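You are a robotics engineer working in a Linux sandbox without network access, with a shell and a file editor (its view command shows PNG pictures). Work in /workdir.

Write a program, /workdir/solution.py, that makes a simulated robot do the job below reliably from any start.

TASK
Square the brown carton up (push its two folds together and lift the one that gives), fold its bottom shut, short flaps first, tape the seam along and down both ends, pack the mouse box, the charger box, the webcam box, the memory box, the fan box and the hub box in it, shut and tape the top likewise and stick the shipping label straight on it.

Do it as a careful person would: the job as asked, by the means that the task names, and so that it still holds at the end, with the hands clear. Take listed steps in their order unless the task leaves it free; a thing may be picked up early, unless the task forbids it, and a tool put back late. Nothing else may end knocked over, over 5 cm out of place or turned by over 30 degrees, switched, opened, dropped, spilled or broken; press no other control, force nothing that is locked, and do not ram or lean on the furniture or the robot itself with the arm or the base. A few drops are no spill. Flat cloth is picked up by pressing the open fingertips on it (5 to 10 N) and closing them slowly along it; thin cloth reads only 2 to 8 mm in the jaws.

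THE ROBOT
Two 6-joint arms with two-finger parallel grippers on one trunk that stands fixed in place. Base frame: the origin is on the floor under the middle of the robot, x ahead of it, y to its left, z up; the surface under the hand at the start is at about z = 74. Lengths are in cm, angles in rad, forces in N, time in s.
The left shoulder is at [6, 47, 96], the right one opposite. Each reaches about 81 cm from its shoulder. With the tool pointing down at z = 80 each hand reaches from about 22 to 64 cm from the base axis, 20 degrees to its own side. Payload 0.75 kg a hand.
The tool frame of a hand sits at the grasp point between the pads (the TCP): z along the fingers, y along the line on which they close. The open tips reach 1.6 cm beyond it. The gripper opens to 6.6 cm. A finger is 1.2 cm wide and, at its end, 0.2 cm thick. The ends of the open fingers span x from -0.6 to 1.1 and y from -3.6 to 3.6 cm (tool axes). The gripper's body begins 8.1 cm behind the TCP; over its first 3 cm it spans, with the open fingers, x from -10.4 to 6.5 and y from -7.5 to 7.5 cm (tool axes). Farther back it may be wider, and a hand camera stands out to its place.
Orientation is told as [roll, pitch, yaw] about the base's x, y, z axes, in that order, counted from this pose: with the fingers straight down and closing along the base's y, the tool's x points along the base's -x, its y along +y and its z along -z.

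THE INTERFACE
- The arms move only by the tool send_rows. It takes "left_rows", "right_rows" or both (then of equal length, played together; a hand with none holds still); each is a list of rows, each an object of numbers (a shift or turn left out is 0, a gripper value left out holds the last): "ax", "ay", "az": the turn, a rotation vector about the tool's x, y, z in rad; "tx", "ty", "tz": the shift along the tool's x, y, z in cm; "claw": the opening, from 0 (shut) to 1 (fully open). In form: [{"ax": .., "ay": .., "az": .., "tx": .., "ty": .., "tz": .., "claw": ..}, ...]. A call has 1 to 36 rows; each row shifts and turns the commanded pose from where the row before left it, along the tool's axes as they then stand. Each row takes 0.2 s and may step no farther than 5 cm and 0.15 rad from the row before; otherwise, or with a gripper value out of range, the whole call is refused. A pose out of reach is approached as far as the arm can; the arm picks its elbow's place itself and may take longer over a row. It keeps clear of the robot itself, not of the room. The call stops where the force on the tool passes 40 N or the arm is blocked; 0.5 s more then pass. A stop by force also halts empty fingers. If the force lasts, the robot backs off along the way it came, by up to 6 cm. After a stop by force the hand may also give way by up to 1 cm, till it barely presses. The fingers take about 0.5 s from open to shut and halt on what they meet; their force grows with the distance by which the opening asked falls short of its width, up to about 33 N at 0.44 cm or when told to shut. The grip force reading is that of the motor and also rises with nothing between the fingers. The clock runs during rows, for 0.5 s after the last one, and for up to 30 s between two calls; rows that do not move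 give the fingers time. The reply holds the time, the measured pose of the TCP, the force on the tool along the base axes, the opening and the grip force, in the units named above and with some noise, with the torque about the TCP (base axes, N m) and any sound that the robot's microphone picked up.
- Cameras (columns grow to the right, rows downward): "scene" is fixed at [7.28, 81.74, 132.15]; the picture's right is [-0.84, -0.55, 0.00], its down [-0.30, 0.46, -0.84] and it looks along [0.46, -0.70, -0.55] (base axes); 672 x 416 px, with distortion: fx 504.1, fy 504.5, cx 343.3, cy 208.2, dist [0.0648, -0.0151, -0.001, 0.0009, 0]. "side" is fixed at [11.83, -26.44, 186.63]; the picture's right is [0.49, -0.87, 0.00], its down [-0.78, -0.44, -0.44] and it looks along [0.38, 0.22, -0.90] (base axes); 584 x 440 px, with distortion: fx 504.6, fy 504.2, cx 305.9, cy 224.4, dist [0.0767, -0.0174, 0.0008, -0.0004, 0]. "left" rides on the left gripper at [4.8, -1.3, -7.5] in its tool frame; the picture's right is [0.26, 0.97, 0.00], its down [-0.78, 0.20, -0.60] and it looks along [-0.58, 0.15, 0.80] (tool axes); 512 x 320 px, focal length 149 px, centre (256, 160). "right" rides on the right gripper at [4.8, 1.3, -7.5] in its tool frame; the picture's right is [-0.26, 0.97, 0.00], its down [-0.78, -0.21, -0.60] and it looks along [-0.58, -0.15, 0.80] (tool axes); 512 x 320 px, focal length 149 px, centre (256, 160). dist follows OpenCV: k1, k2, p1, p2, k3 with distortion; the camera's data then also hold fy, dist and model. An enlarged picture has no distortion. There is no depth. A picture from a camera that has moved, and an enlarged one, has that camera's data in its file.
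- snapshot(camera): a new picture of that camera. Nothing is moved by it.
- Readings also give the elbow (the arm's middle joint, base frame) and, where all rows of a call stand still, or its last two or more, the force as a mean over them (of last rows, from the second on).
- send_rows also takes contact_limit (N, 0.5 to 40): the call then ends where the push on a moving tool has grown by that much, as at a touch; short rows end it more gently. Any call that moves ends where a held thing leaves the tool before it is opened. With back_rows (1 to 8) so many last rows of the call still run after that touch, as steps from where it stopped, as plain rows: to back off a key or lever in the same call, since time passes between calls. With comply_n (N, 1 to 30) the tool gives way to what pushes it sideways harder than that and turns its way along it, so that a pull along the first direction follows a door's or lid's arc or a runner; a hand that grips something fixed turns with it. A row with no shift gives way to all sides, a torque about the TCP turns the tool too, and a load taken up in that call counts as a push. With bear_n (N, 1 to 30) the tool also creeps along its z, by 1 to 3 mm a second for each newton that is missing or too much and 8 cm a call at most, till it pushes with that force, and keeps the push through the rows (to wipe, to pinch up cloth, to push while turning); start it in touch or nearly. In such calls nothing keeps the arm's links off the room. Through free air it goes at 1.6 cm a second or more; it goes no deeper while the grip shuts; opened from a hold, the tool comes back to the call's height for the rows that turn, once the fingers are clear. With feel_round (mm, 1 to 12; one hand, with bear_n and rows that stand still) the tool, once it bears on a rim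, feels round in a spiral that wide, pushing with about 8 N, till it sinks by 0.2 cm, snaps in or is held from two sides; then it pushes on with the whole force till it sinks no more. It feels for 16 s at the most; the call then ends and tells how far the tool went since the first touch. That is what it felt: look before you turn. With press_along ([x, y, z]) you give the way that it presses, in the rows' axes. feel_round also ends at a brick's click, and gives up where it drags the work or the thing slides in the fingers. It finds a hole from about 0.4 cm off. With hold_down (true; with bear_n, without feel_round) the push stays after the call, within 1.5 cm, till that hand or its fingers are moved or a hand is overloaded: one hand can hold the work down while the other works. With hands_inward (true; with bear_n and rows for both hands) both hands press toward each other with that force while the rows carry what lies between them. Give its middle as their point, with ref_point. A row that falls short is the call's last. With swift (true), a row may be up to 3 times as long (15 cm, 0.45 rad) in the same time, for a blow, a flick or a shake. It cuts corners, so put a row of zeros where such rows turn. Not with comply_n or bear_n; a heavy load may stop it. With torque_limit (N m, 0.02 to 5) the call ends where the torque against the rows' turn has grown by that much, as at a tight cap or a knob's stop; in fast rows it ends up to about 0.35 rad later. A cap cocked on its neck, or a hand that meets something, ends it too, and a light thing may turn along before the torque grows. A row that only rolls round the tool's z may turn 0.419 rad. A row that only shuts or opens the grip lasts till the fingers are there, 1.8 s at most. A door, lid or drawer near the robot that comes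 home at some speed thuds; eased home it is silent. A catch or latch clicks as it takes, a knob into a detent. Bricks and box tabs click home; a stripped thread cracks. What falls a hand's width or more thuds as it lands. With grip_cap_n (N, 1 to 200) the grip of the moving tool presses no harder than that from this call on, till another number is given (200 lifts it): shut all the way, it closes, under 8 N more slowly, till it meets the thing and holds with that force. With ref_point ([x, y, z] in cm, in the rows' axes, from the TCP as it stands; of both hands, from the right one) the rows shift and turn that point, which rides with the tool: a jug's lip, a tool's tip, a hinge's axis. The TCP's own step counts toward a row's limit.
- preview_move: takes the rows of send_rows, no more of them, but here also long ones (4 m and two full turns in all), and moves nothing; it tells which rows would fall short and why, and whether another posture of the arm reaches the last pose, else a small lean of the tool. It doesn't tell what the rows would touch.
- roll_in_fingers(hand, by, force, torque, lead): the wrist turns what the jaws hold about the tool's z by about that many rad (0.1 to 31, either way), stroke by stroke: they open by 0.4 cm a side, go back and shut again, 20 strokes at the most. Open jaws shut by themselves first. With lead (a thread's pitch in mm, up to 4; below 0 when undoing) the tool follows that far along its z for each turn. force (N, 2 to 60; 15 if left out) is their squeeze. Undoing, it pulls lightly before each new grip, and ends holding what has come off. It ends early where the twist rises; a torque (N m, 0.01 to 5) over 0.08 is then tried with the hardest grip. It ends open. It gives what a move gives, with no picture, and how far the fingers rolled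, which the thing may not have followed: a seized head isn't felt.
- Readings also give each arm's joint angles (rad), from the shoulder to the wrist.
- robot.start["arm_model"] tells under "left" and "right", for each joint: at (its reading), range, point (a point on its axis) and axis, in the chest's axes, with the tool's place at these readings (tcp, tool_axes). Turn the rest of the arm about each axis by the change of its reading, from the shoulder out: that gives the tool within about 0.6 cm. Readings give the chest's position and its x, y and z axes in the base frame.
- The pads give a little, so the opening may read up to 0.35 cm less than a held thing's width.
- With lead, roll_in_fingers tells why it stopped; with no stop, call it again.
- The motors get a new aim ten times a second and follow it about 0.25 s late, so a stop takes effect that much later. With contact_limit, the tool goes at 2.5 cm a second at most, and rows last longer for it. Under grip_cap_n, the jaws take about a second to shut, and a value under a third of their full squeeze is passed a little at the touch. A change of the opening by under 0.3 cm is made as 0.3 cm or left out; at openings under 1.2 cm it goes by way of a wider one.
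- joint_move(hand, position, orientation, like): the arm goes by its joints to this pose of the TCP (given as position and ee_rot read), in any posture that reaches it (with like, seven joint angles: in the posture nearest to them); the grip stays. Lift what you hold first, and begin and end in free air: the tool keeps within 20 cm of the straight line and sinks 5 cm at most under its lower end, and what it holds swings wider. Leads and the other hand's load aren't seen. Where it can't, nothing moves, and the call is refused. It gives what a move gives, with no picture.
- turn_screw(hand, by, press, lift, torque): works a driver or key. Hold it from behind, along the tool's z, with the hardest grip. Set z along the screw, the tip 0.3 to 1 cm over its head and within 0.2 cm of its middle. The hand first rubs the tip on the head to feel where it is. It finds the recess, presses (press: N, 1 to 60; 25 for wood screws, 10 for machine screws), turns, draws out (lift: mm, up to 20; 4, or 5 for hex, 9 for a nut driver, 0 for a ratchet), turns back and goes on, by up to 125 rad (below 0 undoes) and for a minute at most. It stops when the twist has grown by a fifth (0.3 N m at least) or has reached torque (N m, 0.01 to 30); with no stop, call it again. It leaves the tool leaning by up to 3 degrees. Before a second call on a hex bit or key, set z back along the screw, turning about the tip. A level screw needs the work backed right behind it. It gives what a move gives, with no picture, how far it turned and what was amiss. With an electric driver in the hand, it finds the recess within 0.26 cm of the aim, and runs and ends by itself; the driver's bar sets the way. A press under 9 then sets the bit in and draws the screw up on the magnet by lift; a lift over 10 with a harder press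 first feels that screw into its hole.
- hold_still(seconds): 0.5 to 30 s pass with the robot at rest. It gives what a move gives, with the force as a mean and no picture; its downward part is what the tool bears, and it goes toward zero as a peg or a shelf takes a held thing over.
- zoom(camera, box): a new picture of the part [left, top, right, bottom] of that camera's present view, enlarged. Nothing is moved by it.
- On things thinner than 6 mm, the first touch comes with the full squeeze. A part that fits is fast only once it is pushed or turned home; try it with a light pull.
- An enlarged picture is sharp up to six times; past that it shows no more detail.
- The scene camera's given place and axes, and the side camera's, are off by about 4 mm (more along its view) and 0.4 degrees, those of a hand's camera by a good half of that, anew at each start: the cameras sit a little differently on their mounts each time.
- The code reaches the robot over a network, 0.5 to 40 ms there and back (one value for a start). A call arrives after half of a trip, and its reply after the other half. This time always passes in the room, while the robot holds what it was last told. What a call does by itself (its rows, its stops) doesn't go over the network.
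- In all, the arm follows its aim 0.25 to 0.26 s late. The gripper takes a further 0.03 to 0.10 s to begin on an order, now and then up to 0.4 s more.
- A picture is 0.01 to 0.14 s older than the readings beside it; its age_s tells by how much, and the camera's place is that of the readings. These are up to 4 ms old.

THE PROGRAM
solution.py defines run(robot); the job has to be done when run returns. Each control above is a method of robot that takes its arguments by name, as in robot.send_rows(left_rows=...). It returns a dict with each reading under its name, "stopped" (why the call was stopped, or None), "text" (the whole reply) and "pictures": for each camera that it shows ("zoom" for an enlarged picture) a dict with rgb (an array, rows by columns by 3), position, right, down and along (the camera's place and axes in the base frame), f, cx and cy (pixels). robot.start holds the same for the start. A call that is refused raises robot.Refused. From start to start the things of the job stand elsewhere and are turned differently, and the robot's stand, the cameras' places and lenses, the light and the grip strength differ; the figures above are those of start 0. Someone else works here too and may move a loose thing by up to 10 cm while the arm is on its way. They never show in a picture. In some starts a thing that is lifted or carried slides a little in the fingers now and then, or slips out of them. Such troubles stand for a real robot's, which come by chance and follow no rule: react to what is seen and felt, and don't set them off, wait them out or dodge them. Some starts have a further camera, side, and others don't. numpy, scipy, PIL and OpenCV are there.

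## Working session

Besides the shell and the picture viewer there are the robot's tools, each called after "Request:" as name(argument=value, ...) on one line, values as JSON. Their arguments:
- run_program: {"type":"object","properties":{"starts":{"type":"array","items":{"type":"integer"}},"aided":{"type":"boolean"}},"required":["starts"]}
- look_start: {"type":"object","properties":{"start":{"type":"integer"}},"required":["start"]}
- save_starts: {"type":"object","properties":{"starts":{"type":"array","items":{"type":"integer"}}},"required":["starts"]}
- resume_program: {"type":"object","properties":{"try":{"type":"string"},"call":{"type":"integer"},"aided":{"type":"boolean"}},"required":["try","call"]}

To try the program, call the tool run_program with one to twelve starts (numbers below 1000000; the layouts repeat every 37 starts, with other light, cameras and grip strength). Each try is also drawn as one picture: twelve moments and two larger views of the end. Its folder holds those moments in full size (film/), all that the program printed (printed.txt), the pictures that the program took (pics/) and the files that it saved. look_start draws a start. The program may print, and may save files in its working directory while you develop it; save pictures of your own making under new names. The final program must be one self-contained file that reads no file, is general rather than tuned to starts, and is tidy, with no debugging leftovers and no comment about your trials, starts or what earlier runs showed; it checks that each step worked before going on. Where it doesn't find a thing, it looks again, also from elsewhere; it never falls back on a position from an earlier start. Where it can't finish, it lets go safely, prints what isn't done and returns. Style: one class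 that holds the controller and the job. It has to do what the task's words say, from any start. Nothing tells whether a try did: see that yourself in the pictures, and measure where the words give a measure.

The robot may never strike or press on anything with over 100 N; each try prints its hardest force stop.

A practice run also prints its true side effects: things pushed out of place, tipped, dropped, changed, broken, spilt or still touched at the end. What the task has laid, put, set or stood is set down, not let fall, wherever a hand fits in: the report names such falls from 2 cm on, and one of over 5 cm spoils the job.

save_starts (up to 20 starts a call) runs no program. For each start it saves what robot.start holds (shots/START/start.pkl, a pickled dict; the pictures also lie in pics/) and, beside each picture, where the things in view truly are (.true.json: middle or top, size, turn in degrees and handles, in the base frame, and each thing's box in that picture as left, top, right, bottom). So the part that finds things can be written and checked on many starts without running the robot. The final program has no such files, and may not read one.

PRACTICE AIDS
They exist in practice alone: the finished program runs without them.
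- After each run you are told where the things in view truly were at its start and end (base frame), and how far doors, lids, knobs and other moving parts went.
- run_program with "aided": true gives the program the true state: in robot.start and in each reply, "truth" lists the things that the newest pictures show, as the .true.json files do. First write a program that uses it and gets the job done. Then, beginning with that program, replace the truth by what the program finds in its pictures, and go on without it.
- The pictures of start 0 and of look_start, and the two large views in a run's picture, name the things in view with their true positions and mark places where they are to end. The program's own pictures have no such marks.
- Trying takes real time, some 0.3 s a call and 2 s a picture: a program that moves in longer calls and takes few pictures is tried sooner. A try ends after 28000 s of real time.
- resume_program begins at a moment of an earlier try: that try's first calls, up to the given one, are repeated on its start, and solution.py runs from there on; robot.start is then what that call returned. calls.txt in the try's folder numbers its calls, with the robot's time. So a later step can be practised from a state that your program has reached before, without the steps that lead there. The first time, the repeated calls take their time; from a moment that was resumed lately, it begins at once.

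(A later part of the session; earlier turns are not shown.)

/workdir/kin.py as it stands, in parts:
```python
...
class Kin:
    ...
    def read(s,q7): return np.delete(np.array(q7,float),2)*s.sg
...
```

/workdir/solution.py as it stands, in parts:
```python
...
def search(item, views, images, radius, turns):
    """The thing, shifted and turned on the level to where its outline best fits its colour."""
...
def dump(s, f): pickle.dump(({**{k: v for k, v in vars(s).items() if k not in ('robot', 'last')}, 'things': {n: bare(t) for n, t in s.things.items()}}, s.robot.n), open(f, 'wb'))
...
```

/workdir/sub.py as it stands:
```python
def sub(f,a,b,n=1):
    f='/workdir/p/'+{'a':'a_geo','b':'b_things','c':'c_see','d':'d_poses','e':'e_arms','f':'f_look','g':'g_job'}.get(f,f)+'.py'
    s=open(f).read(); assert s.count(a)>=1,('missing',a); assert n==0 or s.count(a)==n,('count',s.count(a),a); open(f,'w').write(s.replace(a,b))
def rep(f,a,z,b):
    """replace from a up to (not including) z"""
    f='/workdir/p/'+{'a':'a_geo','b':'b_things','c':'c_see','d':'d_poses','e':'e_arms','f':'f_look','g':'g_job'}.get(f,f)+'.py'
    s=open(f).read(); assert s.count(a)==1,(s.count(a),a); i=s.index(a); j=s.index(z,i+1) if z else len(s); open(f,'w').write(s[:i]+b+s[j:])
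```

```bash
cd /workdir && cat p/b_things.py p/c_see.py
```

```text
# ---------------------------------------------------------------- the things
# A thing has a kind, a pose and, if it is the carton, the angles of its shear and of its upper
# flaps (far, near, left, right: 0 is upright, a quarter turn is shut).

BOXES = {'hub': vec(7.4, 3.6, 2.4), 'fan': vec(5.5, 5.5, 2.4), 'memory': vec(8, 4.2, 2),
         'webcam': vec(7, 5, 4.6), 'mouse': vec(9.6, 5.6, 3.8), 'charger': vec(9, 4.8, 3.4)}
HALF_LENGTH, HALF_WIDTH, CARD, FLAP = 11., 8., .3, 8.1
SHORT_HINGE, LONG_HINGE, LID = 4.7, 5.1, 5.35
SQUARE = np.pi / 2
LABEL = vec(11.4, 7.6, .02)
ROLL, ROLLER = vec(3.6, .85, 0), vec(14.15, -5.05, 0)
REST_HEIGHT = {'lying': 0., 'tube': 13.1, 'crate': 5.2, 'gun': 2.9, 'feeder': 7.5}


def thing(kind, place, yaw=0., angles=(), axes=None):
    return SimpleNamespace(kind=kind, pose=(vec(*place), turn(UP * yaw) if axes is None else axes), angles=vec(*angles))


def carton_solids(angles, lower):
    """Walls and flaps round the carton's middle: x along the long walls, z along the tube."""
    across = mix(ACROSS, AHEAD, angles[0])
    walls = ((HALF_LENGTH * AHEAD, across, HALF_WIDTH, SHORT_HINGE), (-HALF_LENGTH * AHEAD, -across, HALF_WIDTH, SHORT_HINGE),
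             (HALF_WIDTH * across, -AHEAD, HALF_LENGTH, LONG_HINGE), (-HALF_WIDTH * across, AHEAD, HALF_LENGTH, LONG_HINGE))
    solids = []
    for (middle, along, half, hinge), upper in zip(walls, angles[1:]):
        out = np.cross(along, UP)
        solids.append(block((0, -half, -hinge), (CARD, half, hinge), (middle, axes_from(UP, out))))
        for up, angle in ((UP, upper), (-UP, lower)):
            pose = middle + CARD / 2 * out + hinge * up, axes_from(mix(up, -out, angle), mix(out, up, angle))
            solids.append(block((-CARD / 2, .2 - half, 0), (CARD / 2, half - .2, FLAP), pose))
    return np.array(solids)


def lying_middle(shear):
    """The pose of the tube in the axes of the wall that it lies on."""
    return HALF_WIDTH * mix(UP, AHEAD, shear) + (CARD + .05) * UP, turn(AHEAD * SQUARE)


def drum(middle, radius, half):
    return [block((-.96 * radius, -.27 * radius, -half), (.96 * radius, .27 * radius, half), (middle, turn(UP * angle)))
            for angle in np.arange(6) * np.pi / 6]


def shape(kind, angles):
    """A thing's solids and edges in its own axes, and those of the solids that have its colour."""
    if kind == 'gun':
        handle = np.array([block((-15.3, -2.65, -1.55), (-2.6, -.75, 1.55))])
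        painted = np.vstack([handle, drum(ROLL, 5.4, 2.4)])
        rings = (ROLL + 2.4 * UP, 5.4), (ROLL - 2.4 * UP, 5.4), (ROLL + 2.45 * UP, 3.8), (ROLLER + 2.7 * UP, 1.1, 8)
        edges = np.vstack([box_edges(handle)] + [ring_edges(*ring) for ring in rings])
        return np.vstack([painted, drum(ROLLER, 1.2, 2.7)[::2]]), edges, painted
    if kind == 'feeder':
        solids = np.array([block(-LABEL / 2, LABEL / 2), block((-2.4, -5.95, -7.5), (8.4, 5.95, -.2))])
        return solids, box_edges(solids), solids[:1]
    if kind == 'label':
        solids = np.array([block(-LABEL / 2, LABEL / 2)])
    elif kind in BOXES:
        solids = np.array([block(-BOXES[kind] / 2, BOXES[kind] / 2)])
    else:
        solids = carton_solids(angles, SQUARE if kind == 'crate' else 0)
    if kind == 'lying':
        solids = placed(solids, lying_middle(angles[0]))
    return solids, box_edges(solids, 2.5 if len(solids) == 1 else 4), solids


def solids_of(item):
    return placed(shape(item.kind, item.angles)[0], item.pose)


def nudged(item, by):
    """The thing shifted and turned along its own axes, with its angles changed."""
    place, axes = compose(item.pose, (by[:3], turn(by[3:6])))
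    return thing(item.kind, place, angles=item.angles + by[6:], axes=axes)


# ---------------------------------------------------------------- seeing

def view_of(camera, picture, joints, hidden):
    """A picture without distortion, with the solids that may hide things in it."""
    u, _, vt = np.linalg.svd(np.column_stack([picture['right'], picture['down'], picture['along']]))
    return SimpleNamespace(camera=camera, joints=joints, rgb=picture['rgb'], told=(vec(*picture['position']), u @ vt),
                           focal=picture['f'], middle=vec(picture['cx'], picture['cy']), hidden=hidden, pose=None,
                           size=vec(*picture['rgb'].shape[1::-1]), shades=np.log(picture['rgb'].astype('f4') + 30))


def camera_pose(view, error):
    """Where the camera truly stood, given the error of its arm or of its mount."""
    if view.joints is None:
        return view.told[0] + error[:3], turn(error[3:]) @ view.told[1]
    place, axes = compose(inverse(forward(view.camera, view.joints)[0]), view.told)
    return compose(forward(view.camera, view.joints, error)[0], (place + error[12:15], turn(error[15:]) @ axes))


def project(view, points):
    local = (points - view.pose[0]) @ view.pose[1]
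    return local[..., :2] / np.maximum(local[..., 2:], 1e-3) * view.focal + view.middle


def within(view, pixels):
    return ((pixels > 1) & (pixels < view.size - 2)).all(-1)


def in_sight(view, points, solids=NOTHING):
    return within(view, project(view, points)) & ~crossed(view.pose[0], points, np.vstack([view.hidden, solids]))


def sample(image, pixels, outside=0):
    flat = pixels.reshape(-1, pixels.shape[-2], 2).clip(-999, 9999).astype('f4')
    values = cv2.remap(image, flat, None, cv2.INTER_LINEAR, borderValue=outside)
    return values.reshape(pixels.shape[:-1] + image.shape[2:])


def shadow(view, solids):
    """The pixels that the solids cover."""
    mask = np.zeros(view.rgb.shape[:2], 'u1')
    for ends in corners(solids[distances(view.pose[0][None], solids)[:, 0] > .5]):
        points = np.linspace(*ends[BOX_EDGES.T], 12).reshape(-1, 3)
        points = points[(points - view.pose[0]) @ view.pose[1][:, 2] > 1]
        if len(points) > 2:
            cv2.fillConvexPoly(mask, cv2.convexHull(project(view, points).astype('i4')), 1)
    return mask > 0


def between(values, low, high, soft):
    return np.clip(np.minimum(values - low, high - values) / soft + .5, 0, 1)


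# Ranges of hue, saturation and brightness, in a picture that is balanced so that the table looks like WOOD.
WOOD = vec(.5, .41, .325)
ANY_HUE = -99, 299
COLOURS = {'hub': [(ANY_HUE, (-1, .5), (-1, .21)), (ANY_HUE, (-1, .17), (0, .45))], 'white': [(ANY_HUE, (-1, .19), (.42, 9))],
           'fan': [((-30, 14), (.3, 2), (.2, 9))], 'memory': [((80, 175), (.16, 2), (.1, 9))],
           'webcam': [((40, 70), (.5, 2), (.3, 9))], 'mouse': [((190, 255), (.2, 2), (.15, 9))],
           'card': [((32, 62), (.22, .62), (.2, 9)), ((32, 100), (.12, .62), (.6, 9))],
           'gun': [((-30, 14), (.35, 2), (.2, 9)), ((10, 44), (.56, 2), (.2, 9))]}
COLOUR_OF = {'charger': 'white', 'feeder': 'white', 'label': 'white', 'lying': 'card', 'tube': 'card', 'crate': 'card'}


def table_colours(view, solids):
    """The colours of the wooden table where the view shows it."""
    points = grid(vec(50, -4, TABLE), 17, 52, 1.5).reshape(-1, 3)
    return sample(view.rgb, project(view, points)[None])[0][in_sight(view, points, solids)]


def wood_in(view, solids, usual):
    """The colour of the wood in this view; the usual one if it shows little of the table."""
    return np.median(np.vstack([table_colours(view, solids)] + [usual] * 20), 0)


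def balanced(view):
    """The picture's hue, saturation and brightness."""
    hsv = cv2.cvtColor(cv2.GaussianBlur(view.rgb.astype('f4'), (0, 0), 1.2) * (WOOD / view.wood).astype('f4'), cv2.COLOR_RGB2HSV)
    return wrap(hsv[..., 0] - 90, 360) + 90, hsv[..., 1], hsv[..., 2]


def likeness(channels, colour):
    return np.max([np.prod([between(c, *r, soft) for c, r, soft in zip(channels, ranges, (4, .1, .1))], 0)
                   for ranges in COLOURS[colour]], 0).astype('f4')


def evidence(view, item, others):
    """For each pixel: from -1 to 1, whether it has the thing's colour, and whether it is in sight."""
    channels, sight = balanced(view), ~shadow(view, view.hidden)
    eye, points = view.pose[0], lattice(solids_of(item), 4)
    like = likeness(channels, COLOUR_OF.get(item.kind, item.kind)) * sight
    if item.kind in BOXES:
        sticker = np.ones((int(2.6 * view.focal / norm(item.pose[0] - eye)) + 1,) * 2, 'u1')
        like = np.maximum(like, np.minimum(likeness(channels, 'white'), cv2.morphologyEx(like, cv2.MORPH_CLOSE, sticker)))
    in_line, in_front = (crossings(eye, points, others, reach).any(1) for reach in (9, 1 - 1 / norm(points - eye)))
    return np.dstack([np.where(shadow(view, others[in_front | ~in_line]), -.5, 2 * like - 1) * sight, sight]).astype('f4')


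def grid(middle, half_x, half_y, step):
    x, y = (np.arange(-(half // step), half // step + 1) * step for half in (half_x, half_y))
    return middle + np.dstack(np.meshgrid(x, y)) @ np.eye(3)[:2]


def spots(item, views, images, half_x, half_y):
    """The places round the thing's own where there is a patch of its colour and size."""
    painted = placed(shape(item.kind, item.angles)[2], item.pose)
    ends = corners(painted).reshape(-1, 3)
    middle, size = ends.mean(0), np.sqrt(np.ptp(ends[:, :2], axis=0).prod()) / 2.5
    points = grid(middle, half_x + size, half_y + size, 1.)
    colour, sight = np.sum([sample(image, project(view, points)) for view, image in zip(views, images)], 0).transpose(2, 0, 1)
    colour = (colour - .3) / (sight + .3)
    patch = cv2.morphologyEx(colour, cv2.MORPH_TOPHAT, np.ones((int(2.2 * size) * 2 + 1,) * 2, 'u1'))
    patch = cv2.GaussianBlur(patch, (0, 0), size * .7)
    peaks = np.flatnonzero((patch == cv2.dilate(patch, np.ones((7, 7), 'u1'))) & (patch > .2 * patch.max()))
    return item.pose[0] - middle + points.reshape(-1, 3)[peaks[np.argsort(-patch.flat[peaks])[:16]]]


def search(item, views, images, radius, turns):
    """The thing, shifted and turned on the level to where its outline best fits its colour."""
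    _, edges, painted = shape(item.kind, item.angles)
    edges = edges[::max(1, len(edges) // 120)]
    shifts = grid(0 * UP, radius, radius, max(.5, radius / 8)).reshape(-1, 3)
    score, seen = np.zeros((2, len(turns), len(shifts)))
    for view, image in zip(views, images):
        for i, angle in enumerate(turns):
            pose = item.pose[0], turn(UP * angle) @ item.pose[1]
            ends = edges @ pose[1].T + pose[0]
            aside = max(.55, radius / 8) * unit(np.cross(ends[:, 1] - ends[:, 0], ends[:, 0] - view.pose[0]))
            points = np.vstack([ends.mean(1) + aside, ends.mean(1) - aside])
            inside = crossed(view.pose[0], points, placed(painted, pose), 9)
            rim = np.tile(inside[:len(ends)] != inside[len(ends):], 2)
            if rim.any():
                values = sample(image, project(view, points[rim] + shifts[:, None]))
                score[i] += values[..., 0] @ (2. * inside[rim] - 1) / rim.sum()
                seen[i] += values[..., 1].mean(1)
    score /= seen + .3
    i, j = np.unravel_index(score.argmax(), score.shape)
    return thing(item.kind, item.pose[0] + shifts[j], 0, item.angles, turn(UP * turns[i]) @ item.pose[1]), score[i, j]


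def world_edges(item):
    return shape(item.kind, item.angles)[1] @ item.pose[1].T + item.pose[0]


def edge_marks(view, ends, solids, reach):
    """Across each edge that is in sight: where, in cm from it, the picture has edges, and how clear they are."""
    eye = view.pose[0]
    probes = np.linspace(ends[:, 0], ends[:, 1], 7, axis=1)[:, 1:-1]
    pixels = project(view, probes)
    scale = view.focal / np.maximum((ends.mean(1) - eye) @ view.pose[1][:, 2], 1)
    along = (pixels[:, -1] - pixels[:, 0])
    index = np.flatnonzero(within(view, pixels).all(1) & (norm(along) > np.maximum(2.5, .3 * scale)))
    points = probes[index, ::2].reshape(-1, 3)
    covered = crossed(eye, points, grown(solids, -np.minimum(.04, solids[:, 1] / 2)), 1 - .1 / norm(points - eye))
    index = index[~(covered | crossed(eye, points, view.hidden)).reshape(-1, 3).any(1)]
    if not len(index):
        return None
    normal, scale = unit(along[index]) @ [[0, 1], [-1, 0]], scale[index]
    step = np.maximum(reach / 14, .6 / scale)
    offsets = np.arange(-16, 17) * step[:, None]
    grid = pixels[index, :, None] + (normal * scale[:, None])[:, None, None] * offsets[:, None, :, None]
    profile = sample(view.shades, grid.clip(0, view.size - 1)).mean(1)
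    contrast = norm(profile[:, 2:] - profile[:, :-2])
    before, peak, after = contrast[:, :-2], contrast[:, 1:-1], contrast[:, 2:]
    fine = .5 * (after - before) / np.maximum(2 * peak - before - after, 1e-6)
    clear = ((peak > before) & (peak >= after)) * peak ** 2 / (peak ** 2 + .07 ** 2)
    return SimpleNamespace(view=view, index=index, pixels=project(view, ends[index].mean(1)), normal=normal / scale[:, None],
                           offsets=offsets[:, 2:-2] + fine.clip(-.5, .5) * step[:, None], clear=clear,
                           noise=np.hypot(.07, .5 / scale))


def edge_shifts(marks, ends):
    return np.concatenate([((project(m.view, ends[m.index].mean(1)) - m.pixels) * m.normal).sum(1) for m in marks])


def fit(item, views, others, freedom, reaches=(1., .5)):
    """The thing, moved within its freedom till its edges lie on those of the pictures.

    Its quality is the share of the edges in sight that were found, its doubt the uncertainty that is left.
    """
    free = np.flatnonzero(freedom)
    basis = np.diag(freedom)[free]
    moved, best = np.zeros(len(free)), item
    for reach in reaches:
        ends, solids = world_edges(best), np.vstack([solids_of(best), others])
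        marks = [m for m in (edge_marks(view, ends, solids, reach) for view in views) if m]
        if not marks:
            return SimpleNamespace(**{**vars(item), 'quality': 0., 'doubt': freedom + 9, 'marks': []})
        slopes = np.column_stack([edge_shifts(marks, world_edges(nudged(item, moved @ basis + 1e-3 * b))) / 1e-3 for b in basis])
        offsets, clear, noise = (np.concatenate([getattr(m, key) for m in marks]) for key in ('offsets', 'clear', 'noise'))
        step = np.zeros(len(free))
        for width in np.r_[np.geomspace(reach / 2.5, .04, 8), .04, .04]:
            spread = np.hypot(width, noise)
            chance = clear * np.exp(-.5 * ((offsets - (slopes @ step)[:, None]) / spread[:, None]) ** 2)
            total = chance.sum(1)
            target, weight = (chance * offsets).sum(1) / (total + 1e-9), total / (total + .15) / spread ** 2
            normal = slopes.T @ (slopes * weight[:, None]) + np.eye(len(free))
            step = np.linalg.solve(normal, slopes.T @ (weight * target) - moved)
        moved += step
        best = nudged(item, moved @ basis)
    best.quality = np.sum(np.minimum(total / .6, 1) / noise) / max(np.sum(1 / noise), 70)
    best.doubt = np.zeros(len(freedom))
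    best.doubt[free] = freedom[free] * np.sqrt(np.diag(np.linalg.inv(normal)))
    best.marks = marks, target, weight
    return best


ON_TABLE = vec(2, 2, 0, 0, 0, .3)
ALL_ROUND = np.radians(np.arange(-180, 180, 12))
HALF_ROUND = np.radians(np.arange(-90, 90, 12))


def polished(match, views, others, freedom):
    """The best of the fits that begin a little off this one."""
    sizes = np.r_[[.8] * 3, [.09] * 3, [.2] * len(match.angles)]
    hops = [hop * times for hop in np.diag(sizes)[freedom > .05 * sizes] for times in ((1, -1, 2, -2) if hop[6:].any() else (1, -1))]
    for _ in range(3):
        if match.quality > .94:
            break
        other = max((fit(nudged(match, hop), views, others, freedom) for hop in hops), key=lambda other: other.quality)
        if other.quality < match.quality + .02:
            break
        match = other
    return match


def best_match(item, views, others, freedom, half=None):
    """The thing as the pictures show it, near its own place or, with a half size, in a field round that."""
    images = [evidence(view, item, others) for view in views]
    radius, little = 2.5 if item.kind in BOXES else 4, np.radians(np.arange(-16, 17, 4))

    def rated(match):
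        match.colour = search(match, views, images, 0, [0])[1]
        match.rating = match.quality + match.colour / 2
        return match.rating + .06 * (half is None and norm(match.pose[0] - item.pose[0]) < .7)

    def guesses():
        if half is None:
            yield from (item, search(item, views, images, radius, little)[0])
        for place in () if half is None else spots(item, views, images, *half):
            near = [i for i, view in enumerate(views) if within(view, project(view, place))] or [0]
            some = [views[i] for i in near], [images[i] for i in near]
            guess = thing(item.kind, place, 0, item.angles, item.pose[1])
            guess = search(guess, *some, 2 * radius, ALL_ROUND if item.kind == 'gun' else HALF_ROUND)[0]
            yield search(guess, *some, radius, little)[0]

    matches = []
    for count, guess in enumerate(guesses(), 1):
        matches = sorted(matches + [fit(guess, views, others, freedom)], key=rated)[-1:]
        if count >= 3 and matches[0].rating > 1.1:
            break
    return max(matches + [polished(match, views, others, freedom) for match in matches], key=rated, default=None)


# ---------------------------------------------------------------- calibration

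CALIBRATION_POSTURES = np.array([PARK, (-.18, .11, 2.12, 1.65, 1.09, 1.41), (1.04, .9, .57, -.32, 2.02, .35),
                                 (.92, -.7, 2.8, -1.78, .63, -.44), (1.11, .8, .62, -.9, 1.55, -2.23),
                                 (.08, .31, 1.61, .48, 1.46, -1.15), (1.38, .47, 1.72, 1.66, -1.16, 1.22)])
ARM_SPREAD = np.r_[np.radians([1, 1, 1, 4, 3, 4]), .5, .5, .2, np.radians([.4] * 3), [.2] * 3, np.radians([.23] * 3)]
MOUNT_SPREAD = np.r_[[.4] * 3, np.radians([.4] * 3)]
SLOPE = mix(UP, AHEAD, np.radians(30))
FEATURE_PLANES = ((vec(70, 35, TABLE) + 36 * SLOPE, -SLOPE, (70, 38), 9), (vec(75, 60, 76), -AHEAD, (120, 55), 7))


def features(view, corner, down, size, scale):
    """Features of the picture as it falls on a plane: their places on it, rays, descriptors and sizes."""
    plane = np.array([-ACROSS, down]) / scale
    pixels = project(view, corner + np.dstack(np.meshgrid(*(np.arange(n * scale) for n in size))) @ plane)
    image = sample(cv2.cvtColor(view.rgb, cv2.COLOR_RGB2GRAY), pixels)
    sift = cv2.SIFT_create(1500, contrastThreshold=.02, enable_precise_upscale=True)
    mask = cv2.erode(within(view, pixels).astype('u1'), np.ones((9, 9), 'u1'))
    points = list({point.pt: point for point in sift.detect(image, mask)}.values())
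    if len(points) < 6:
        return None
    for point in points:
        point.angle = 0
    points, descriptors = sift.compute(image, points)
    places = corner + np.array([point.pt for point in points]) @ plane
    return (places, unit((places - view.pose[0]) @ view.pose[1]),
            np.sqrt(descriptors / descriptors.sum(1, keepdims=True)), np.log([point.size for point in points]))


def matched_rays(views):
    """Rays of two views that meet the same feature: rows of both views' numbers and both rays."""
    rows = []
    for plane in FEATURE_PLANES:
        found = [(i, f) for i, f in enumerate(features(view, *plane) for view in views) if f]
        for (i, a), (j, b) in itertools.combinations(found, 2):
            cost = 2 - 2 * a[2] @ b[2].T
            cost[(norm(a[0][:, None] - b[0]) > 10) | (np.abs(a[3][:, None] - b[3]) > .5)] = 9
            partner, two = cost.argmin(1), np.partition(cost, 1, axis=1)[:, :2]
            good = (cost.argmin(0)[partner] == np.arange(len(cost))) & (two[:, 0] < .6 * np.minimum(two[:, 1], .5))
            if good.sum() >= 6:
                rows.append(np.c_[np.tile([i, j], (good.sum(), 1)), a[1][good], b[1][partner[good]]])
    return np.vstack(rows) if rows else np.zeros((0, 8))


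def ray_misses(views, rays):
    """The angle by which the rays of each pair pass each other."""
    eyes, axes = (np.array(part) for part in zip(*(view.pose for view in views)))
    i, j = rays[:, :2].astype(int).T
    first, second = np.einsum('nij,nj->ni', axes[i], rays[:, 2:5]), np.einsum('nij,nj->ni', axes[j], rays[:, 5:])
    a, b = np.cross(eyes[j] - eyes[i], first), np.cross(eyes[j] - eyes[i], second)
    return (a * second).sum(1) / (np.hypot(norm(a), norm(b)) + 1e-3)


def adjust(views, errors, rays, widths, fitted=()):
    """The errors of arms and mounts that make the rays meet and the edges of things on the table fit."""
    spread = {c: ARM_SPREAD if c in HANDS else MOUNT_SPREAD for c in errors}
    bounds = np.cumsum([len(s) for s in spread.values()])
    state = np.concatenate([errors[c] / spread[c] for c in errors] + [np.zeros(3 * len(fitted))])
    edge_weight = [item.marks[2] / 2 for item in fitted]

    def misses(state):
        *parts, moves = np.split(state, bounds)
        errors.update({c: part * spread[c] for c, part in zip(errors, parts)})
        for view in views:
            view.pose = camera_pose(view, errors[view.camera])
        out = [ray_misses(views, rays)]
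        for item, (x, y, yaw) in zip(fitted, moves.reshape(-1, 3)):
            ends = world_edges(nudged(item, np.r_[x, y, 0, 0, 0, yaw / 5, 0 * item.angles]))
            out.append(edge_shifts(item.marks[0], ends) - item.marks[1])
        return np.concatenate(out)

    for width in widths:
        miss = misses(state)
        slopes = np.column_stack([(misses(state + 1e-4 * e) - miss) / 1e-4 for e in np.eye(len(state))])
        step = 0 * state
        for _ in range(5):
            rest = (miss + slopes @ step)[:len(rays)]
            weight = np.concatenate([1 / (1 + (rest / width) ** 2) ** 2 / (2 * width) ** 2] + edge_weight)
            step = -np.linalg.solve(slopes.T @ (slopes * weight[:, None]) + np.eye(len(state)), slopes.T @ (weight * miss) + state)
        state = state + step
    return (np.abs(misses(state)[:len(rays)]) < .004).sum()
```

```bash
cd /workdir && ./build final && python3 -m pyflakes solution.py 2>&1 | head; python3 - <<'E'
import re,ast,collections
src=open('/workdir/solution.py').read()
t=ast.parse(src)
names=collections.Counter(re.findall(r'[A-Za-z_]\w*',src))
print('once:',[n.name for n in ast.walk(t) if isinstance(n,ast.FunctionDef) and names[n.name]<2],[n for n,c in names.items() if n.isupper() and c<2])
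for f in ast.walk(t):
    if isinstance(f,ast.FunctionDef):
        st={n.id for n in ast.walk(f) if isinstance(n,ast.Name) and isinstance(n.ctx,ast.Store)}|{a.arg for a in f.args.args}
        ld={n.id for n in ast.walk(f) if isinstance(n,ast.Name) and isinstance(n.ctx,ast.Load)}
        u=st-ld-{'_','self'}
        if u: print(f.name,u)
print([k for k in ('doubt','fixed','slack','told','loose','bias') if names[k]<3], names['doubt'])
L=src.split('\n'); print(len(L),max(map(len,L)),[sum(len(l)>k for l in L) for k in (120,130,140)])
E
grep -n doubt solution.py
```

```text
python3.13: No module named pyflakes
once: ['__init__'] ['INTER_LINEAR', 'COLOR_RGB2HSV', 'MORPH_CLOSE', 'MORPH_TOPHAT', 'COLOR_RGB2GRAY']
[] 4
2021 151 [59, 24, 6]
502:    Its quality is the share of the edges in sight that were found, its doubt the uncertainty that is left.
511:            return SimpleNamespace(**{**vars(item), 'quality': 0., 'doubt': freedom + 9, 'marks': []})
525:    best.doubt = np.zeros(len(freedom))
526:    best.doubt[free] = freedom[free] * np.sqrt(np.diag(np.linalg.inv(normal)))
```

```bash
cd /workdir && cat > /tmp/e1.py <<'E'
from sub import *
sub('c',"Its quality is the share of the edges in sight that were found, its doubt the uncertainty that is left.","Its quality is the share of the edges in sight that were found.")
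sub('c',"'quality': 0., 'doubt': freedom + 9, 'marks'","'quality': 0., 'marks'")
sub('c',"""    best.doubt = np.zeros(len(freedom))
    best.doubt[free] = freedom[free] * np.sqrt(np.diag(np.linalg.inv(normal)))
""","")
E
python3 /tmp/e1.py; grep -n doubt tail.py x/*.py | head -3; awk 'length>124 {print FILENAME":"FNR": "$0}' p/*.py | cut -c3-
```

```text
x/h2.py:9:    m=fit(g,V,others,fr); print(g.pose[0],m.pose[0],m.quality,search(m,V,images,0,[0])[1],[round(search(m,[v],[i],0,[0])[1],2) for v,i in zip(V,images)],error(name,m,T), m.doubt)
b_things.py:22:     walls = ((HALF_LENGTH * AHEAD, across, HALF_WIDTH, SHORT_HINGE), (-HALF_LENGTH * AHEAD, -across, HALF_WIDTH, SHORT_HINGE),
c_see.py:56: COLOURS = {'hub': [(ANY_HUE, (-1, .5), (-1, .21)), (ANY_HUE, (-1, .17), (0, .45))], 'white': [(ANY_HUE, (-1, .19), (.42, 9))],
c_see.py:77:     hsv = cv2.cvtColor(cv2.GaussianBlur(view.rgb.astype('f4'), (0, 0), 1.2) * (WOOD / view.wood).astype('f4'), cv2.COLOR_RGB2HSV)
c_see.py:109:     colour, sight = np.sum([sample(image, project(view, points)) for view, image in zip(views, images)], 0).transpose(2, 0, 1)
c_see.py:166:     return SimpleNamespace(view=view, index=index, pixels=project(view, ends[index].mean(1)), normal=normal / scale[:, None],
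c_see.py:188:         slopes = np.column_stack([edge_shifts(marks, world_edges(nudged(item, moved @ basis + 1e-3 * b))) / 1e-3 for b in basis])
c_see.py:213:     hops = [hop * times for hop in np.diag(sizes)[freedom > .05 * sizes] for times in ((1, -1, 2, -2) if hop[6:].any() else (1, -1))]
c_see.py:330:             step = -np.linalg.solve(slopes.T @ (slopes * weight[:, None]) + np.eye(len(state)), slopes.T @ (weight * miss) + state)
d_poses.py:57:     radius, down = (np.interp(angle, (45, 90), ends) for ends in (((6.4, 6), (0, .75)) if side > 0 else ((6.7, 4.55), (0, 1.8))))
d_poses.py:136: PACKING = {name: SimpleNamespace(place=vec(*place), way=way, out=out, lean=np.radians(lean), lift=lift, shift=shift, aside=aside)
e_arms.py:33:     return [(start[0] + share * (end[0] - start[0]), turn(share * spin) @ start[1]) for share in np.arange(1, count + 1) / count]
e_arms.py:37:     return poses[:1] + [pose for start, end in zip(poses, poses[1:]) for pose in straight(start, end, steps_needed(start, end, 15))]
e_arms.py:107:             self.heed(self.robot.joint_move(hand=hand, position=place.tolist(), like=np.insert(arm.wish * MIRROR[hand], 2, 0).tolist(),
e_arms.py:126:             rows = {hand + '_rows': [self.row(hand, joints) for joints in path[start:start + 36]] for hand, path in paths.items()}
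e_arms.py:243:         vias = [PARK * MIRROR[hand]] + [np.clip(middle - vec(0, .4, 0, 0, 0, 0) + dice.normal(0, .4, 6), LOWEST + .1, HIGHEST - .1)
e_arms.py:268:             for bent, part in itertools.groupby(self.route(hand, goal) + [goal], lambda joints: joints is goal or abs(joints[4]) > .25):
f_look.py:40:         """Pictures of the point from the first of these places that the hand's camera can reach; none if there is no such place."""
f_look.py:84:                    and (match.pose[0][2] < rest + .5) == (gap_between(at_height(match.pose[0], TABLE + .4)[None], carton) > .5)]
f_look.py:123:             self.wood[camera] = np.median(np.vstack([255 * WOOD] + [table_colours(view, solids) for view in views if view.camera == camera]), 0)
f_look.py:157:             locate(name, thing(name, (52, self.wood_end / 2 - 14, TABLE + BOXES[name][2] / 2)), (24, self.wood_end / 2 + 10))
f_look.py:162:         self.things = {name: thing(item.kind, item.pose[0], 0, item.angles, item.pose[1]) for name, item in self.things.items()}
g_job.py:54:         poses = [compose(things[name].pose, (0 * UP, turn(UP * SQUARE * flip))) for flip in range(0, 4, 1 if size[0] == size[1] else 2)]
g_job.py:82:         places = [compose(carton, (vec(u, v, 1.15 + BOXES[name][2] / 2), np.eye(3)))[0] for u in range(0, 17, 2) for v in (-4, 0, 4)]
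g_job.py:125:             name, (_, grasp, opening) = min(((name, self.best_grasp(hand, name)) for name in names), key=lambda entry: entry[1][0])
g_job.py:174:         self.things[name].pose = compose(carton, (plan.place + (FLOOR + BOXES[name][2] / 2) * UP, turn(UP * heading(plan.way))))
g_job.py:219:             ways = [(HANDS, [between, end]), (HANDS, [(start[0], end[1])]), ([LEFT], [between, (end[0] - 5 * AHEAD, start[1])])]
g_job.py:228:                 return {hand: [compose(frame, shifted(pose, rise * UP)) for frame in frames] for hand, pose in touches.items()}
g_job.py:243:                                       RIGHT: [at_fold(-1, 28.5, 7, .55), at_fold(-1, 28.5, .1, .55), under_wall(75)]}, FULL_OPENING)
g_job.py:273:         self.move({LEFT: [pinning(2), pinning(6, 3), pinning(20, 3)], RIGHT: [under_wall(55, radius) for radius in (14, 17, 22)]}, 8, frame)
g_job.py:317:         self.carry_tube(RIGHT, [(place + 4 * UP, axes), (at_height((place + standing[0]) / 2, 92), axes @ turn(-.5 * AHEAD)),
g_job.py:371:                 runs[hand] = [shifted(folding_long_flap(side, angle), vec(0, out * side, rise)) for out, rise in ((4, 8), (1.5, .5))]
g_job.py:372:             runs[hand] += [folding_long_flap(side, min(90, angle + more)) for more in (5, 15, 30, 45, 60, 75)] + [folding_long_flap(side, 90)]
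g_job.py:398:         frame = self.hover('carton', {hand: [clamping(side, grip + 10 * UP, SQUARE, 5), clamping(side, grip, SQUARE, 0), clamping(side, grip, 0, 0)]
g_job.py:403:         self.move({hand: [clamping(side, again + rise * UP, roll, 2.5) for roll, rise in ((0, 3), (SQUARE, 3))] for hand, side in SIDE.items()})
g_job.py:412:         runs = {hand: [shifted(pose_at(side, angles[0]), 7 * UP)] + [pose_at(side, angle) for angle in angles] for hand, side in SIDE.items()}
g_job.py:469:             levers = [norm((np.array([place - WRIST_TO_TOOL * axes[:, 2], place]) - SHOULDER[RIGHT])[:, :2]) for place, axes in tools]
g_job.py:473:         return max((way_along(-length * mix(AHEAD, ACROSS, angle)) for length in (14, 18, 22, 26, 30) for angle in (0, .15, -.15, .3, .45)), key=merit)
g_job.py:513:         """Looks how the gun sits. It has twisted away from the end that it last pressed on, by as much as the jaws have opened."""
g_job.py:562:                 self.move({RIGHT: [compose(shifted(free, rise + (1.4 + twist) * inward), (0 * UP, turn(UP * side * twist)))]}, 5)
g_job.py:574:         """Makes sure that the seam and both ends are more orange than the card beside them, in some view where the tape does not glare."""
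g_job.py:581:         far, near = ([(side * out, across, LID + rise) for out in (23, 19) for across in (-8, -12, -16) for rise in (4, 8, 12, 16)]
g_job.py:593:         if excess[excess > -9].min(initial=1) < .05 or min(excess[1:3].max(), excess[4:6].max(), np.median(excess[6:])) < .05:
g_job.py:609:         self.move({LEFT: [leaning(1, vec(-2, across, LID + rise)) for across, rise in ((-1.3, 1.5), (5.5, 1.5), (5.5, -2))]}, 7, frame)
g_job.py:629:             return [at_label(point, swing) for point in PEELING] + [compose(onward, at_label(point, swing)) for point in LAYING]
g_job.py:638:             return min(1.5, gap_between(hand_points(run[1], 3), np.vstack([PLATFORM, self.solids('feeder')]))) + min(1, 4 * bend)
g_job.py:722:             self.move({hand: [shifted(self.aim(hand), (TABLE - corners(solids_of(self.things[name]))[..., 2].min()) * UP)]}, 4)
```

```bash
cd /workdir && cp -r p /tmp/p_before && cat > x/wrapl.py <<'E'
import glob,re,ast,sys
LIM=120
def stack_at(text):
    """open bracket columns at end of text (multi-line statement)"""
    st=[];q=None;col=0
    for ch in text:
        if ch=='\n': col=0; continue
        if q: q=None if ch==q else q
        elif ch in '\'"': q=ch
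        elif ch in '([{': st.append(col+1)
        elif ch in ')]}' and st: st.pop()
        col+=1
    return st,q
for f in sorted(glob.glob('/workdir/p/[a-z]_*.py')):
    L=open(f).read().split('\n'); i=0; start=0
    while i<len(L):
        l=L[i]
        code=lambda x: '' if x.strip().startswith(('#','"""')) else x
        if not stack_at('\n'.join(map(code,L[start:i])))[0]: start=i
        if len(l)>LIM:
            if not code(l): print('MANUAL',f,i+1,l); i+=1; continue
            pre='\n'.join(map(code,L[start:i]))+'\n'; C=[]
            for m in re.finditer(r'(?<=,) | (?=for |if |or |and |\+ )',l):
                st,q=stack_at(pre+l[:m.start()])
                rest=l[m.end():]
                if q or not st or m.start()>LIM or st[-1]+len(rest)>LIM or not l[:m.start()].strip(): continue
                head=l[:m.start()]
                if re.search(r'(for|lambda) [\w, ()*]*,$',head) and ' in ' not in head[head.rfind('for '):]: continue
                kw=rest.startswith(('for ','if ','or ','and '))
                C.append((len(st)*100-30*kw+20*rest.startswith('+ ')-m.start()*.1,m,st[-1]))
            if not C: print('MANUAL',f,i+1,l)
            else:
                _,m,c=min(C,key=lambda c:c[0]); L[i:i+1]=[l[:m.start()],' '*c+l[m.end():]]
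        i+=1
    open(f,'w').write('\n'.join(L))
E
./build final; cp solution.py /tmp/before.py; ./px wrapl; ./build final; python3 -c "
import ast;print(ast.dump(ast.parse(open('/tmp/before.py').read()))==ast.dump(ast.parse(open('solution.py').read())))"; diff /tmp/before.py solution.py | grep '^>' | cut -c3-
```

```text
MANUAL /workdir/p/f_look.py 40         """Pictures of the point from the first of these places that the hand's camera can reach; none if there is no such place."""
MANUAL /workdir/p/g_job.py 6         If the gun lies so far to the left that the arm could not hold it out over the carton, it is to move over a little.
MANUAL /workdir/p/g_job.py 532         """Looks how the gun sits. It has twisted away from the end that it last pressed on, by as much as the jaws have opened."""
MANUAL /workdir/p/g_job.py 595         """Makes sure that the seam and both ends are more orange than the card beside them, in some view where the tape does not glare."""
True
    walls = ((HALF_LENGTH * AHEAD, across, HALF_WIDTH, SHORT_HINGE),
             (-HALF_LENGTH * AHEAD, -across, HALF_WIDTH, SHORT_HINGE),
             (HALF_WIDTH * across, -AHEAD, HALF_LENGTH, LONG_HINGE),
             (-HALF_WIDTH * across, AHEAD, HALF_LENGTH, LONG_HINGE))
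COLOURS = {'hub': [(ANY_HUE, (-1, .5), (-1, .21)), (ANY_HUE, (-1, .17), (0, .45))],
           'white': [(ANY_HUE, (-1, .19), (.42, 9))],
    hsv = cv2.cvtColor(cv2.GaussianBlur(view.rgb.astype('f4'), (0, 0), 1.2) * (WOOD / view.wood).astype('f4'),
                       cv2.COLOR_RGB2HSV)
        like = np.maximum(like,
                          np.minimum(likeness(channels, 'white'), cv2.morphologyEx(like, cv2.MORPH_CLOSE, sticker)))
    return np.dstack([np.where(shadow(view, others[in_front | ~in_line]), -.5, 2 * like - 1) * sight,
                      sight]).astype('f4')
    colour, sight = np.sum([sample(image, project(view, points)) for view, image in zip(views, images)],
                           0).transpose(2, 0, 1)
    return SimpleNamespace(view=view, index=index, pixels=project(view, ends[index].mean(1)),
                           normal=normal / scale[:, None],
        slopes = np.column_stack([edge_shifts(marks, world_edges(nudged(item, moved @ basis + 1e-3 * b))) / 1e-3
                                  for b in basis])
        offsets, clear, noise = (np.concatenate([getattr(m, key) for m in marks])
                                 for key in ('offsets', 'clear', 'noise'))
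    hops = [hop * times for hop in np.diag(sizes)[freedom > .05 * sizes]
            for times in ((1, -1, 2, -2) if hop[6:].any() else (1, -1))]
            step = -np.linalg.solve(slopes.T @ (slopes * weight[:, None]) + np.eye(len(state)),
                                    slopes.T @ (weight * miss) + state)
    radius, down = (np.interp(angle, (45, 90), ends)
                    for ends in (((6.4, 6), (0, .75)) if side > 0 else ((6.7, 4.55), (0, 1.8))))
PEELING = [vec(along - 4.3, 0, rise)
           for along, rise in ((-4, 7), (-3, 0), (0, 0), (0, 1.1), (.7, 3), (2.5, 7), (4, 13))]
PACKING = {name: SimpleNamespace(place=vec(*place), way=way, out=out, lean=np.radians(lean), lift=lift, shift=shift,
                                 aside=aside)
                     for back in (0, 1.2, 2.5, 4, 5.5, 7.1) for x in (-1, 0, 1) for side in (-1, 1)
                     for outer in (0, 1)])
    return [(start[0] + share * (end[0] - start[0]), turn(share * spin) @ start[1])
            for share in np.arange(1, count + 1) / count]
    return poses[:1] + [pose for start, end in zip(poses, poses[1:])
                        for pose in straight(start, end, steps_needed(start, end, 15))]
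            self.heed(self.robot.joint_move(hand=hand, position=place.tolist(),
                                            like=np.insert(arm.wish * MIRROR[hand], 2, 0).tolist(),
            rows = {hand + '_rows': [self.row(hand, joints) for joints in path[start:start + 36]]
                    for hand, path in paths.items()}
            worst = max(max(norm(a[0] - b[0]) / 4.2, norm(turn_of(a[1].T @ b[1])) / .125)
                        for a, b in zip(poses, poses[1:]))
        vias = [PARK * MIRROR[hand]] + [np.clip(middle - vec(0, .4, 0, 0, 0, 0) + dice.normal(0, .4, 6), LOWEST + .1,
                                                HIGHEST - .1)
            for bent, part in itertools.groupby(self.route(hand, goal) + [goal], lambda joints: joints is goal
                                                or abs(joints[4]) > .25):
                   and (match.pose[0][2] < rest
                        + .5) == (gap_between(at_height(match.pose[0], TABLE + .4)[None], carton) > .5)]
            self.wood[camera] = np.median(np.vstack([255 * WOOD] + [table_colours(view, solids) for view in views
                                                                    if view.camera == camera]), 0)
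            locate(name, thing(name, (52, self.wood_end / 2 - 14, TABLE + BOXES[name][2] / 2)),
                   (24, self.wood_end / 2 + 10))
        self.things = {name: thing(item.kind, item.pose[0], 0, item.angles, item.pose[1])
                       for name, item in self.things.items()}
        return min(1, gap_between(points, np.vstack([PLATFORM, others])),
                   points[-len(BODY_POINTS):, 2].min() - TABLE - .5)
        poses = [compose(things[name].pose, (0 * UP, turn(UP * SQUARE * flip)))
                 for flip in range(0, 4, 1 if size[0] == size[1] else 2)]
        places = [compose(carton, (vec(u, v, 1.15 + BOXES[name][2] / 2), np.eye(3)))[0] for u in range(0, 17, 2)
                  for v in (-4, 0, 4)]
            name, (_, grasp, opening) = min(((name, self.best_grasp(hand, name)) for name in names),
                                            key=lambda entry: entry[1][0])
        self.things[name].pose = compose(carton,
                                         (plan.place + (FLOOR + BOXES[name][2] / 2) * UP, turn(UP * heading(plan.way))))
            ways = [(HANDS, [between, end]), (HANDS, [(start[0], end[1])]),
                    ([LEFT], [between, (end[0] - 5 * AHEAD, start[1])])]
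                return {hand: [compose(frame, shifted(pose, rise * UP)) for frame in frames]
                        for hand, pose in touches.items()}
                                      RIGHT: [at_fold(-1, 28.5, 7, .55), at_fold(-1, 28.5, .1, .55), under_wall(75)]},
                           FULL_OPENING)
        self.move({RIGHT: [at_fold(-1, 25.2, 1.8, .55), at_fold(-1, 24.4, 3.6, .6), under_wall(18, 15.5, 2.2)]}, 2,
                  frame)
        self.move({LEFT: [pinning(2), pinning(6, 3), pinning(20, 3)],
                   RIGHT: [under_wall(55, radius) for radius in (14, 17, 22)]}, 8, frame)
        self.carry_tube(RIGHT,
                        [(place + 4 * UP, axes), (at_height((place + standing[0]) / 2, 92), axes @ turn(-.5 * AHEAD)),
                angle, runs[hand] = 0, [shifted(at_long_edge(side, -90), 3 * side * ACROSS + rise * UP)
                                        for rise in (9, 0)]
                runs[hand] = [shifted(folding_long_flap(side, angle), vec(0, out * side, rise))
                              for out, rise in ((4, 8), (1.5, .5))]
            runs[hand] += [folding_long_flap(side, min(90, angle + more))
                           for more in (5, 15, 30, 45, 60, 75)] + [folding_long_flap(side, 90)]
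        frame = self.hover('carton', {hand: [clamping(side, grip + 10 * UP, SQUARE, 5), clamping(side, grip, SQUARE, 0),
                                             clamping(side, grip, 0, 0)]
        self.move({hand: [clamping(side, again + rise * UP, roll, 2.5) for roll, rise in ((0, 3), (SQUARE, 3))]
                   for hand, side in SIDE.items()})
        runs = {hand: [shifted(pose_at(side, angles[0]), 7 * UP)] + [pose_at(side, angle) for angle in angles]
                for hand, side in SIDE.items()}
            levers = [norm((np.array([place - WRIST_TO_TOOL * axes[:, 2], place]) - SHOULDER[RIGHT])[:, :2])
                      for place, axes in tools]
        return max((way_along(-length * mix(AHEAD, ACROSS, angle)) for length in (14, 18, 22, 26, 30)
                    for angle in (0, .15, -.15, .3, .45)), key=merit)
        twist = np.interp(self.width(RIGHT) - self.handle_width, (0, .23, .45, .7, 1.1),
                          np.radians((0, 10, 17, 24, 32)))
                self.move({RIGHT: [compose(shifted(free, rise + (1.4 + twist) * inward),
                                           (0 * UP, turn(UP * side * twist)))]}, 5)
        far, near = ([(side * out, across, LID + rise) for out in (23, 19) for across in (-8, -12, -16)
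                      for rise in (4, 8, 12, 16)]
        if excess[excess > -9].min(initial=1) < .05 or min(excess[1:3].max(), excess[4:6].max(),
                                                           np.median(excess[6:])) < .05:
        self.move({LEFT: [leaning(1, vec(-2, across, LID + rise))
                          for across, rise in ((-1.3, 1.5), (5.5, 1.5), (5.5, -2))]}, 7, frame)
            return [at_label(point, swing) for point in PEELING] + [compose(onward, at_label(point, swing))
                                                                    for point in LAYING]
            return min(1.5, gap_between(hand_points(run[1], 3),
                                        np.vstack([PLATFORM, self.solids('feeder')]))) + min(1, 4 * bend)
        if not self.track(RIGHT, filled([self.aim(RIGHT)] + [compose(frame, pose) for pose in lay]),
                          self.arm[RIGHT].wish):
            self.move({hand: [shifted(self.aim(hand),
                                      (TABLE - corners(solids_of(self.things[name]))[..., 2].min()) * UP)]}, 4)
```

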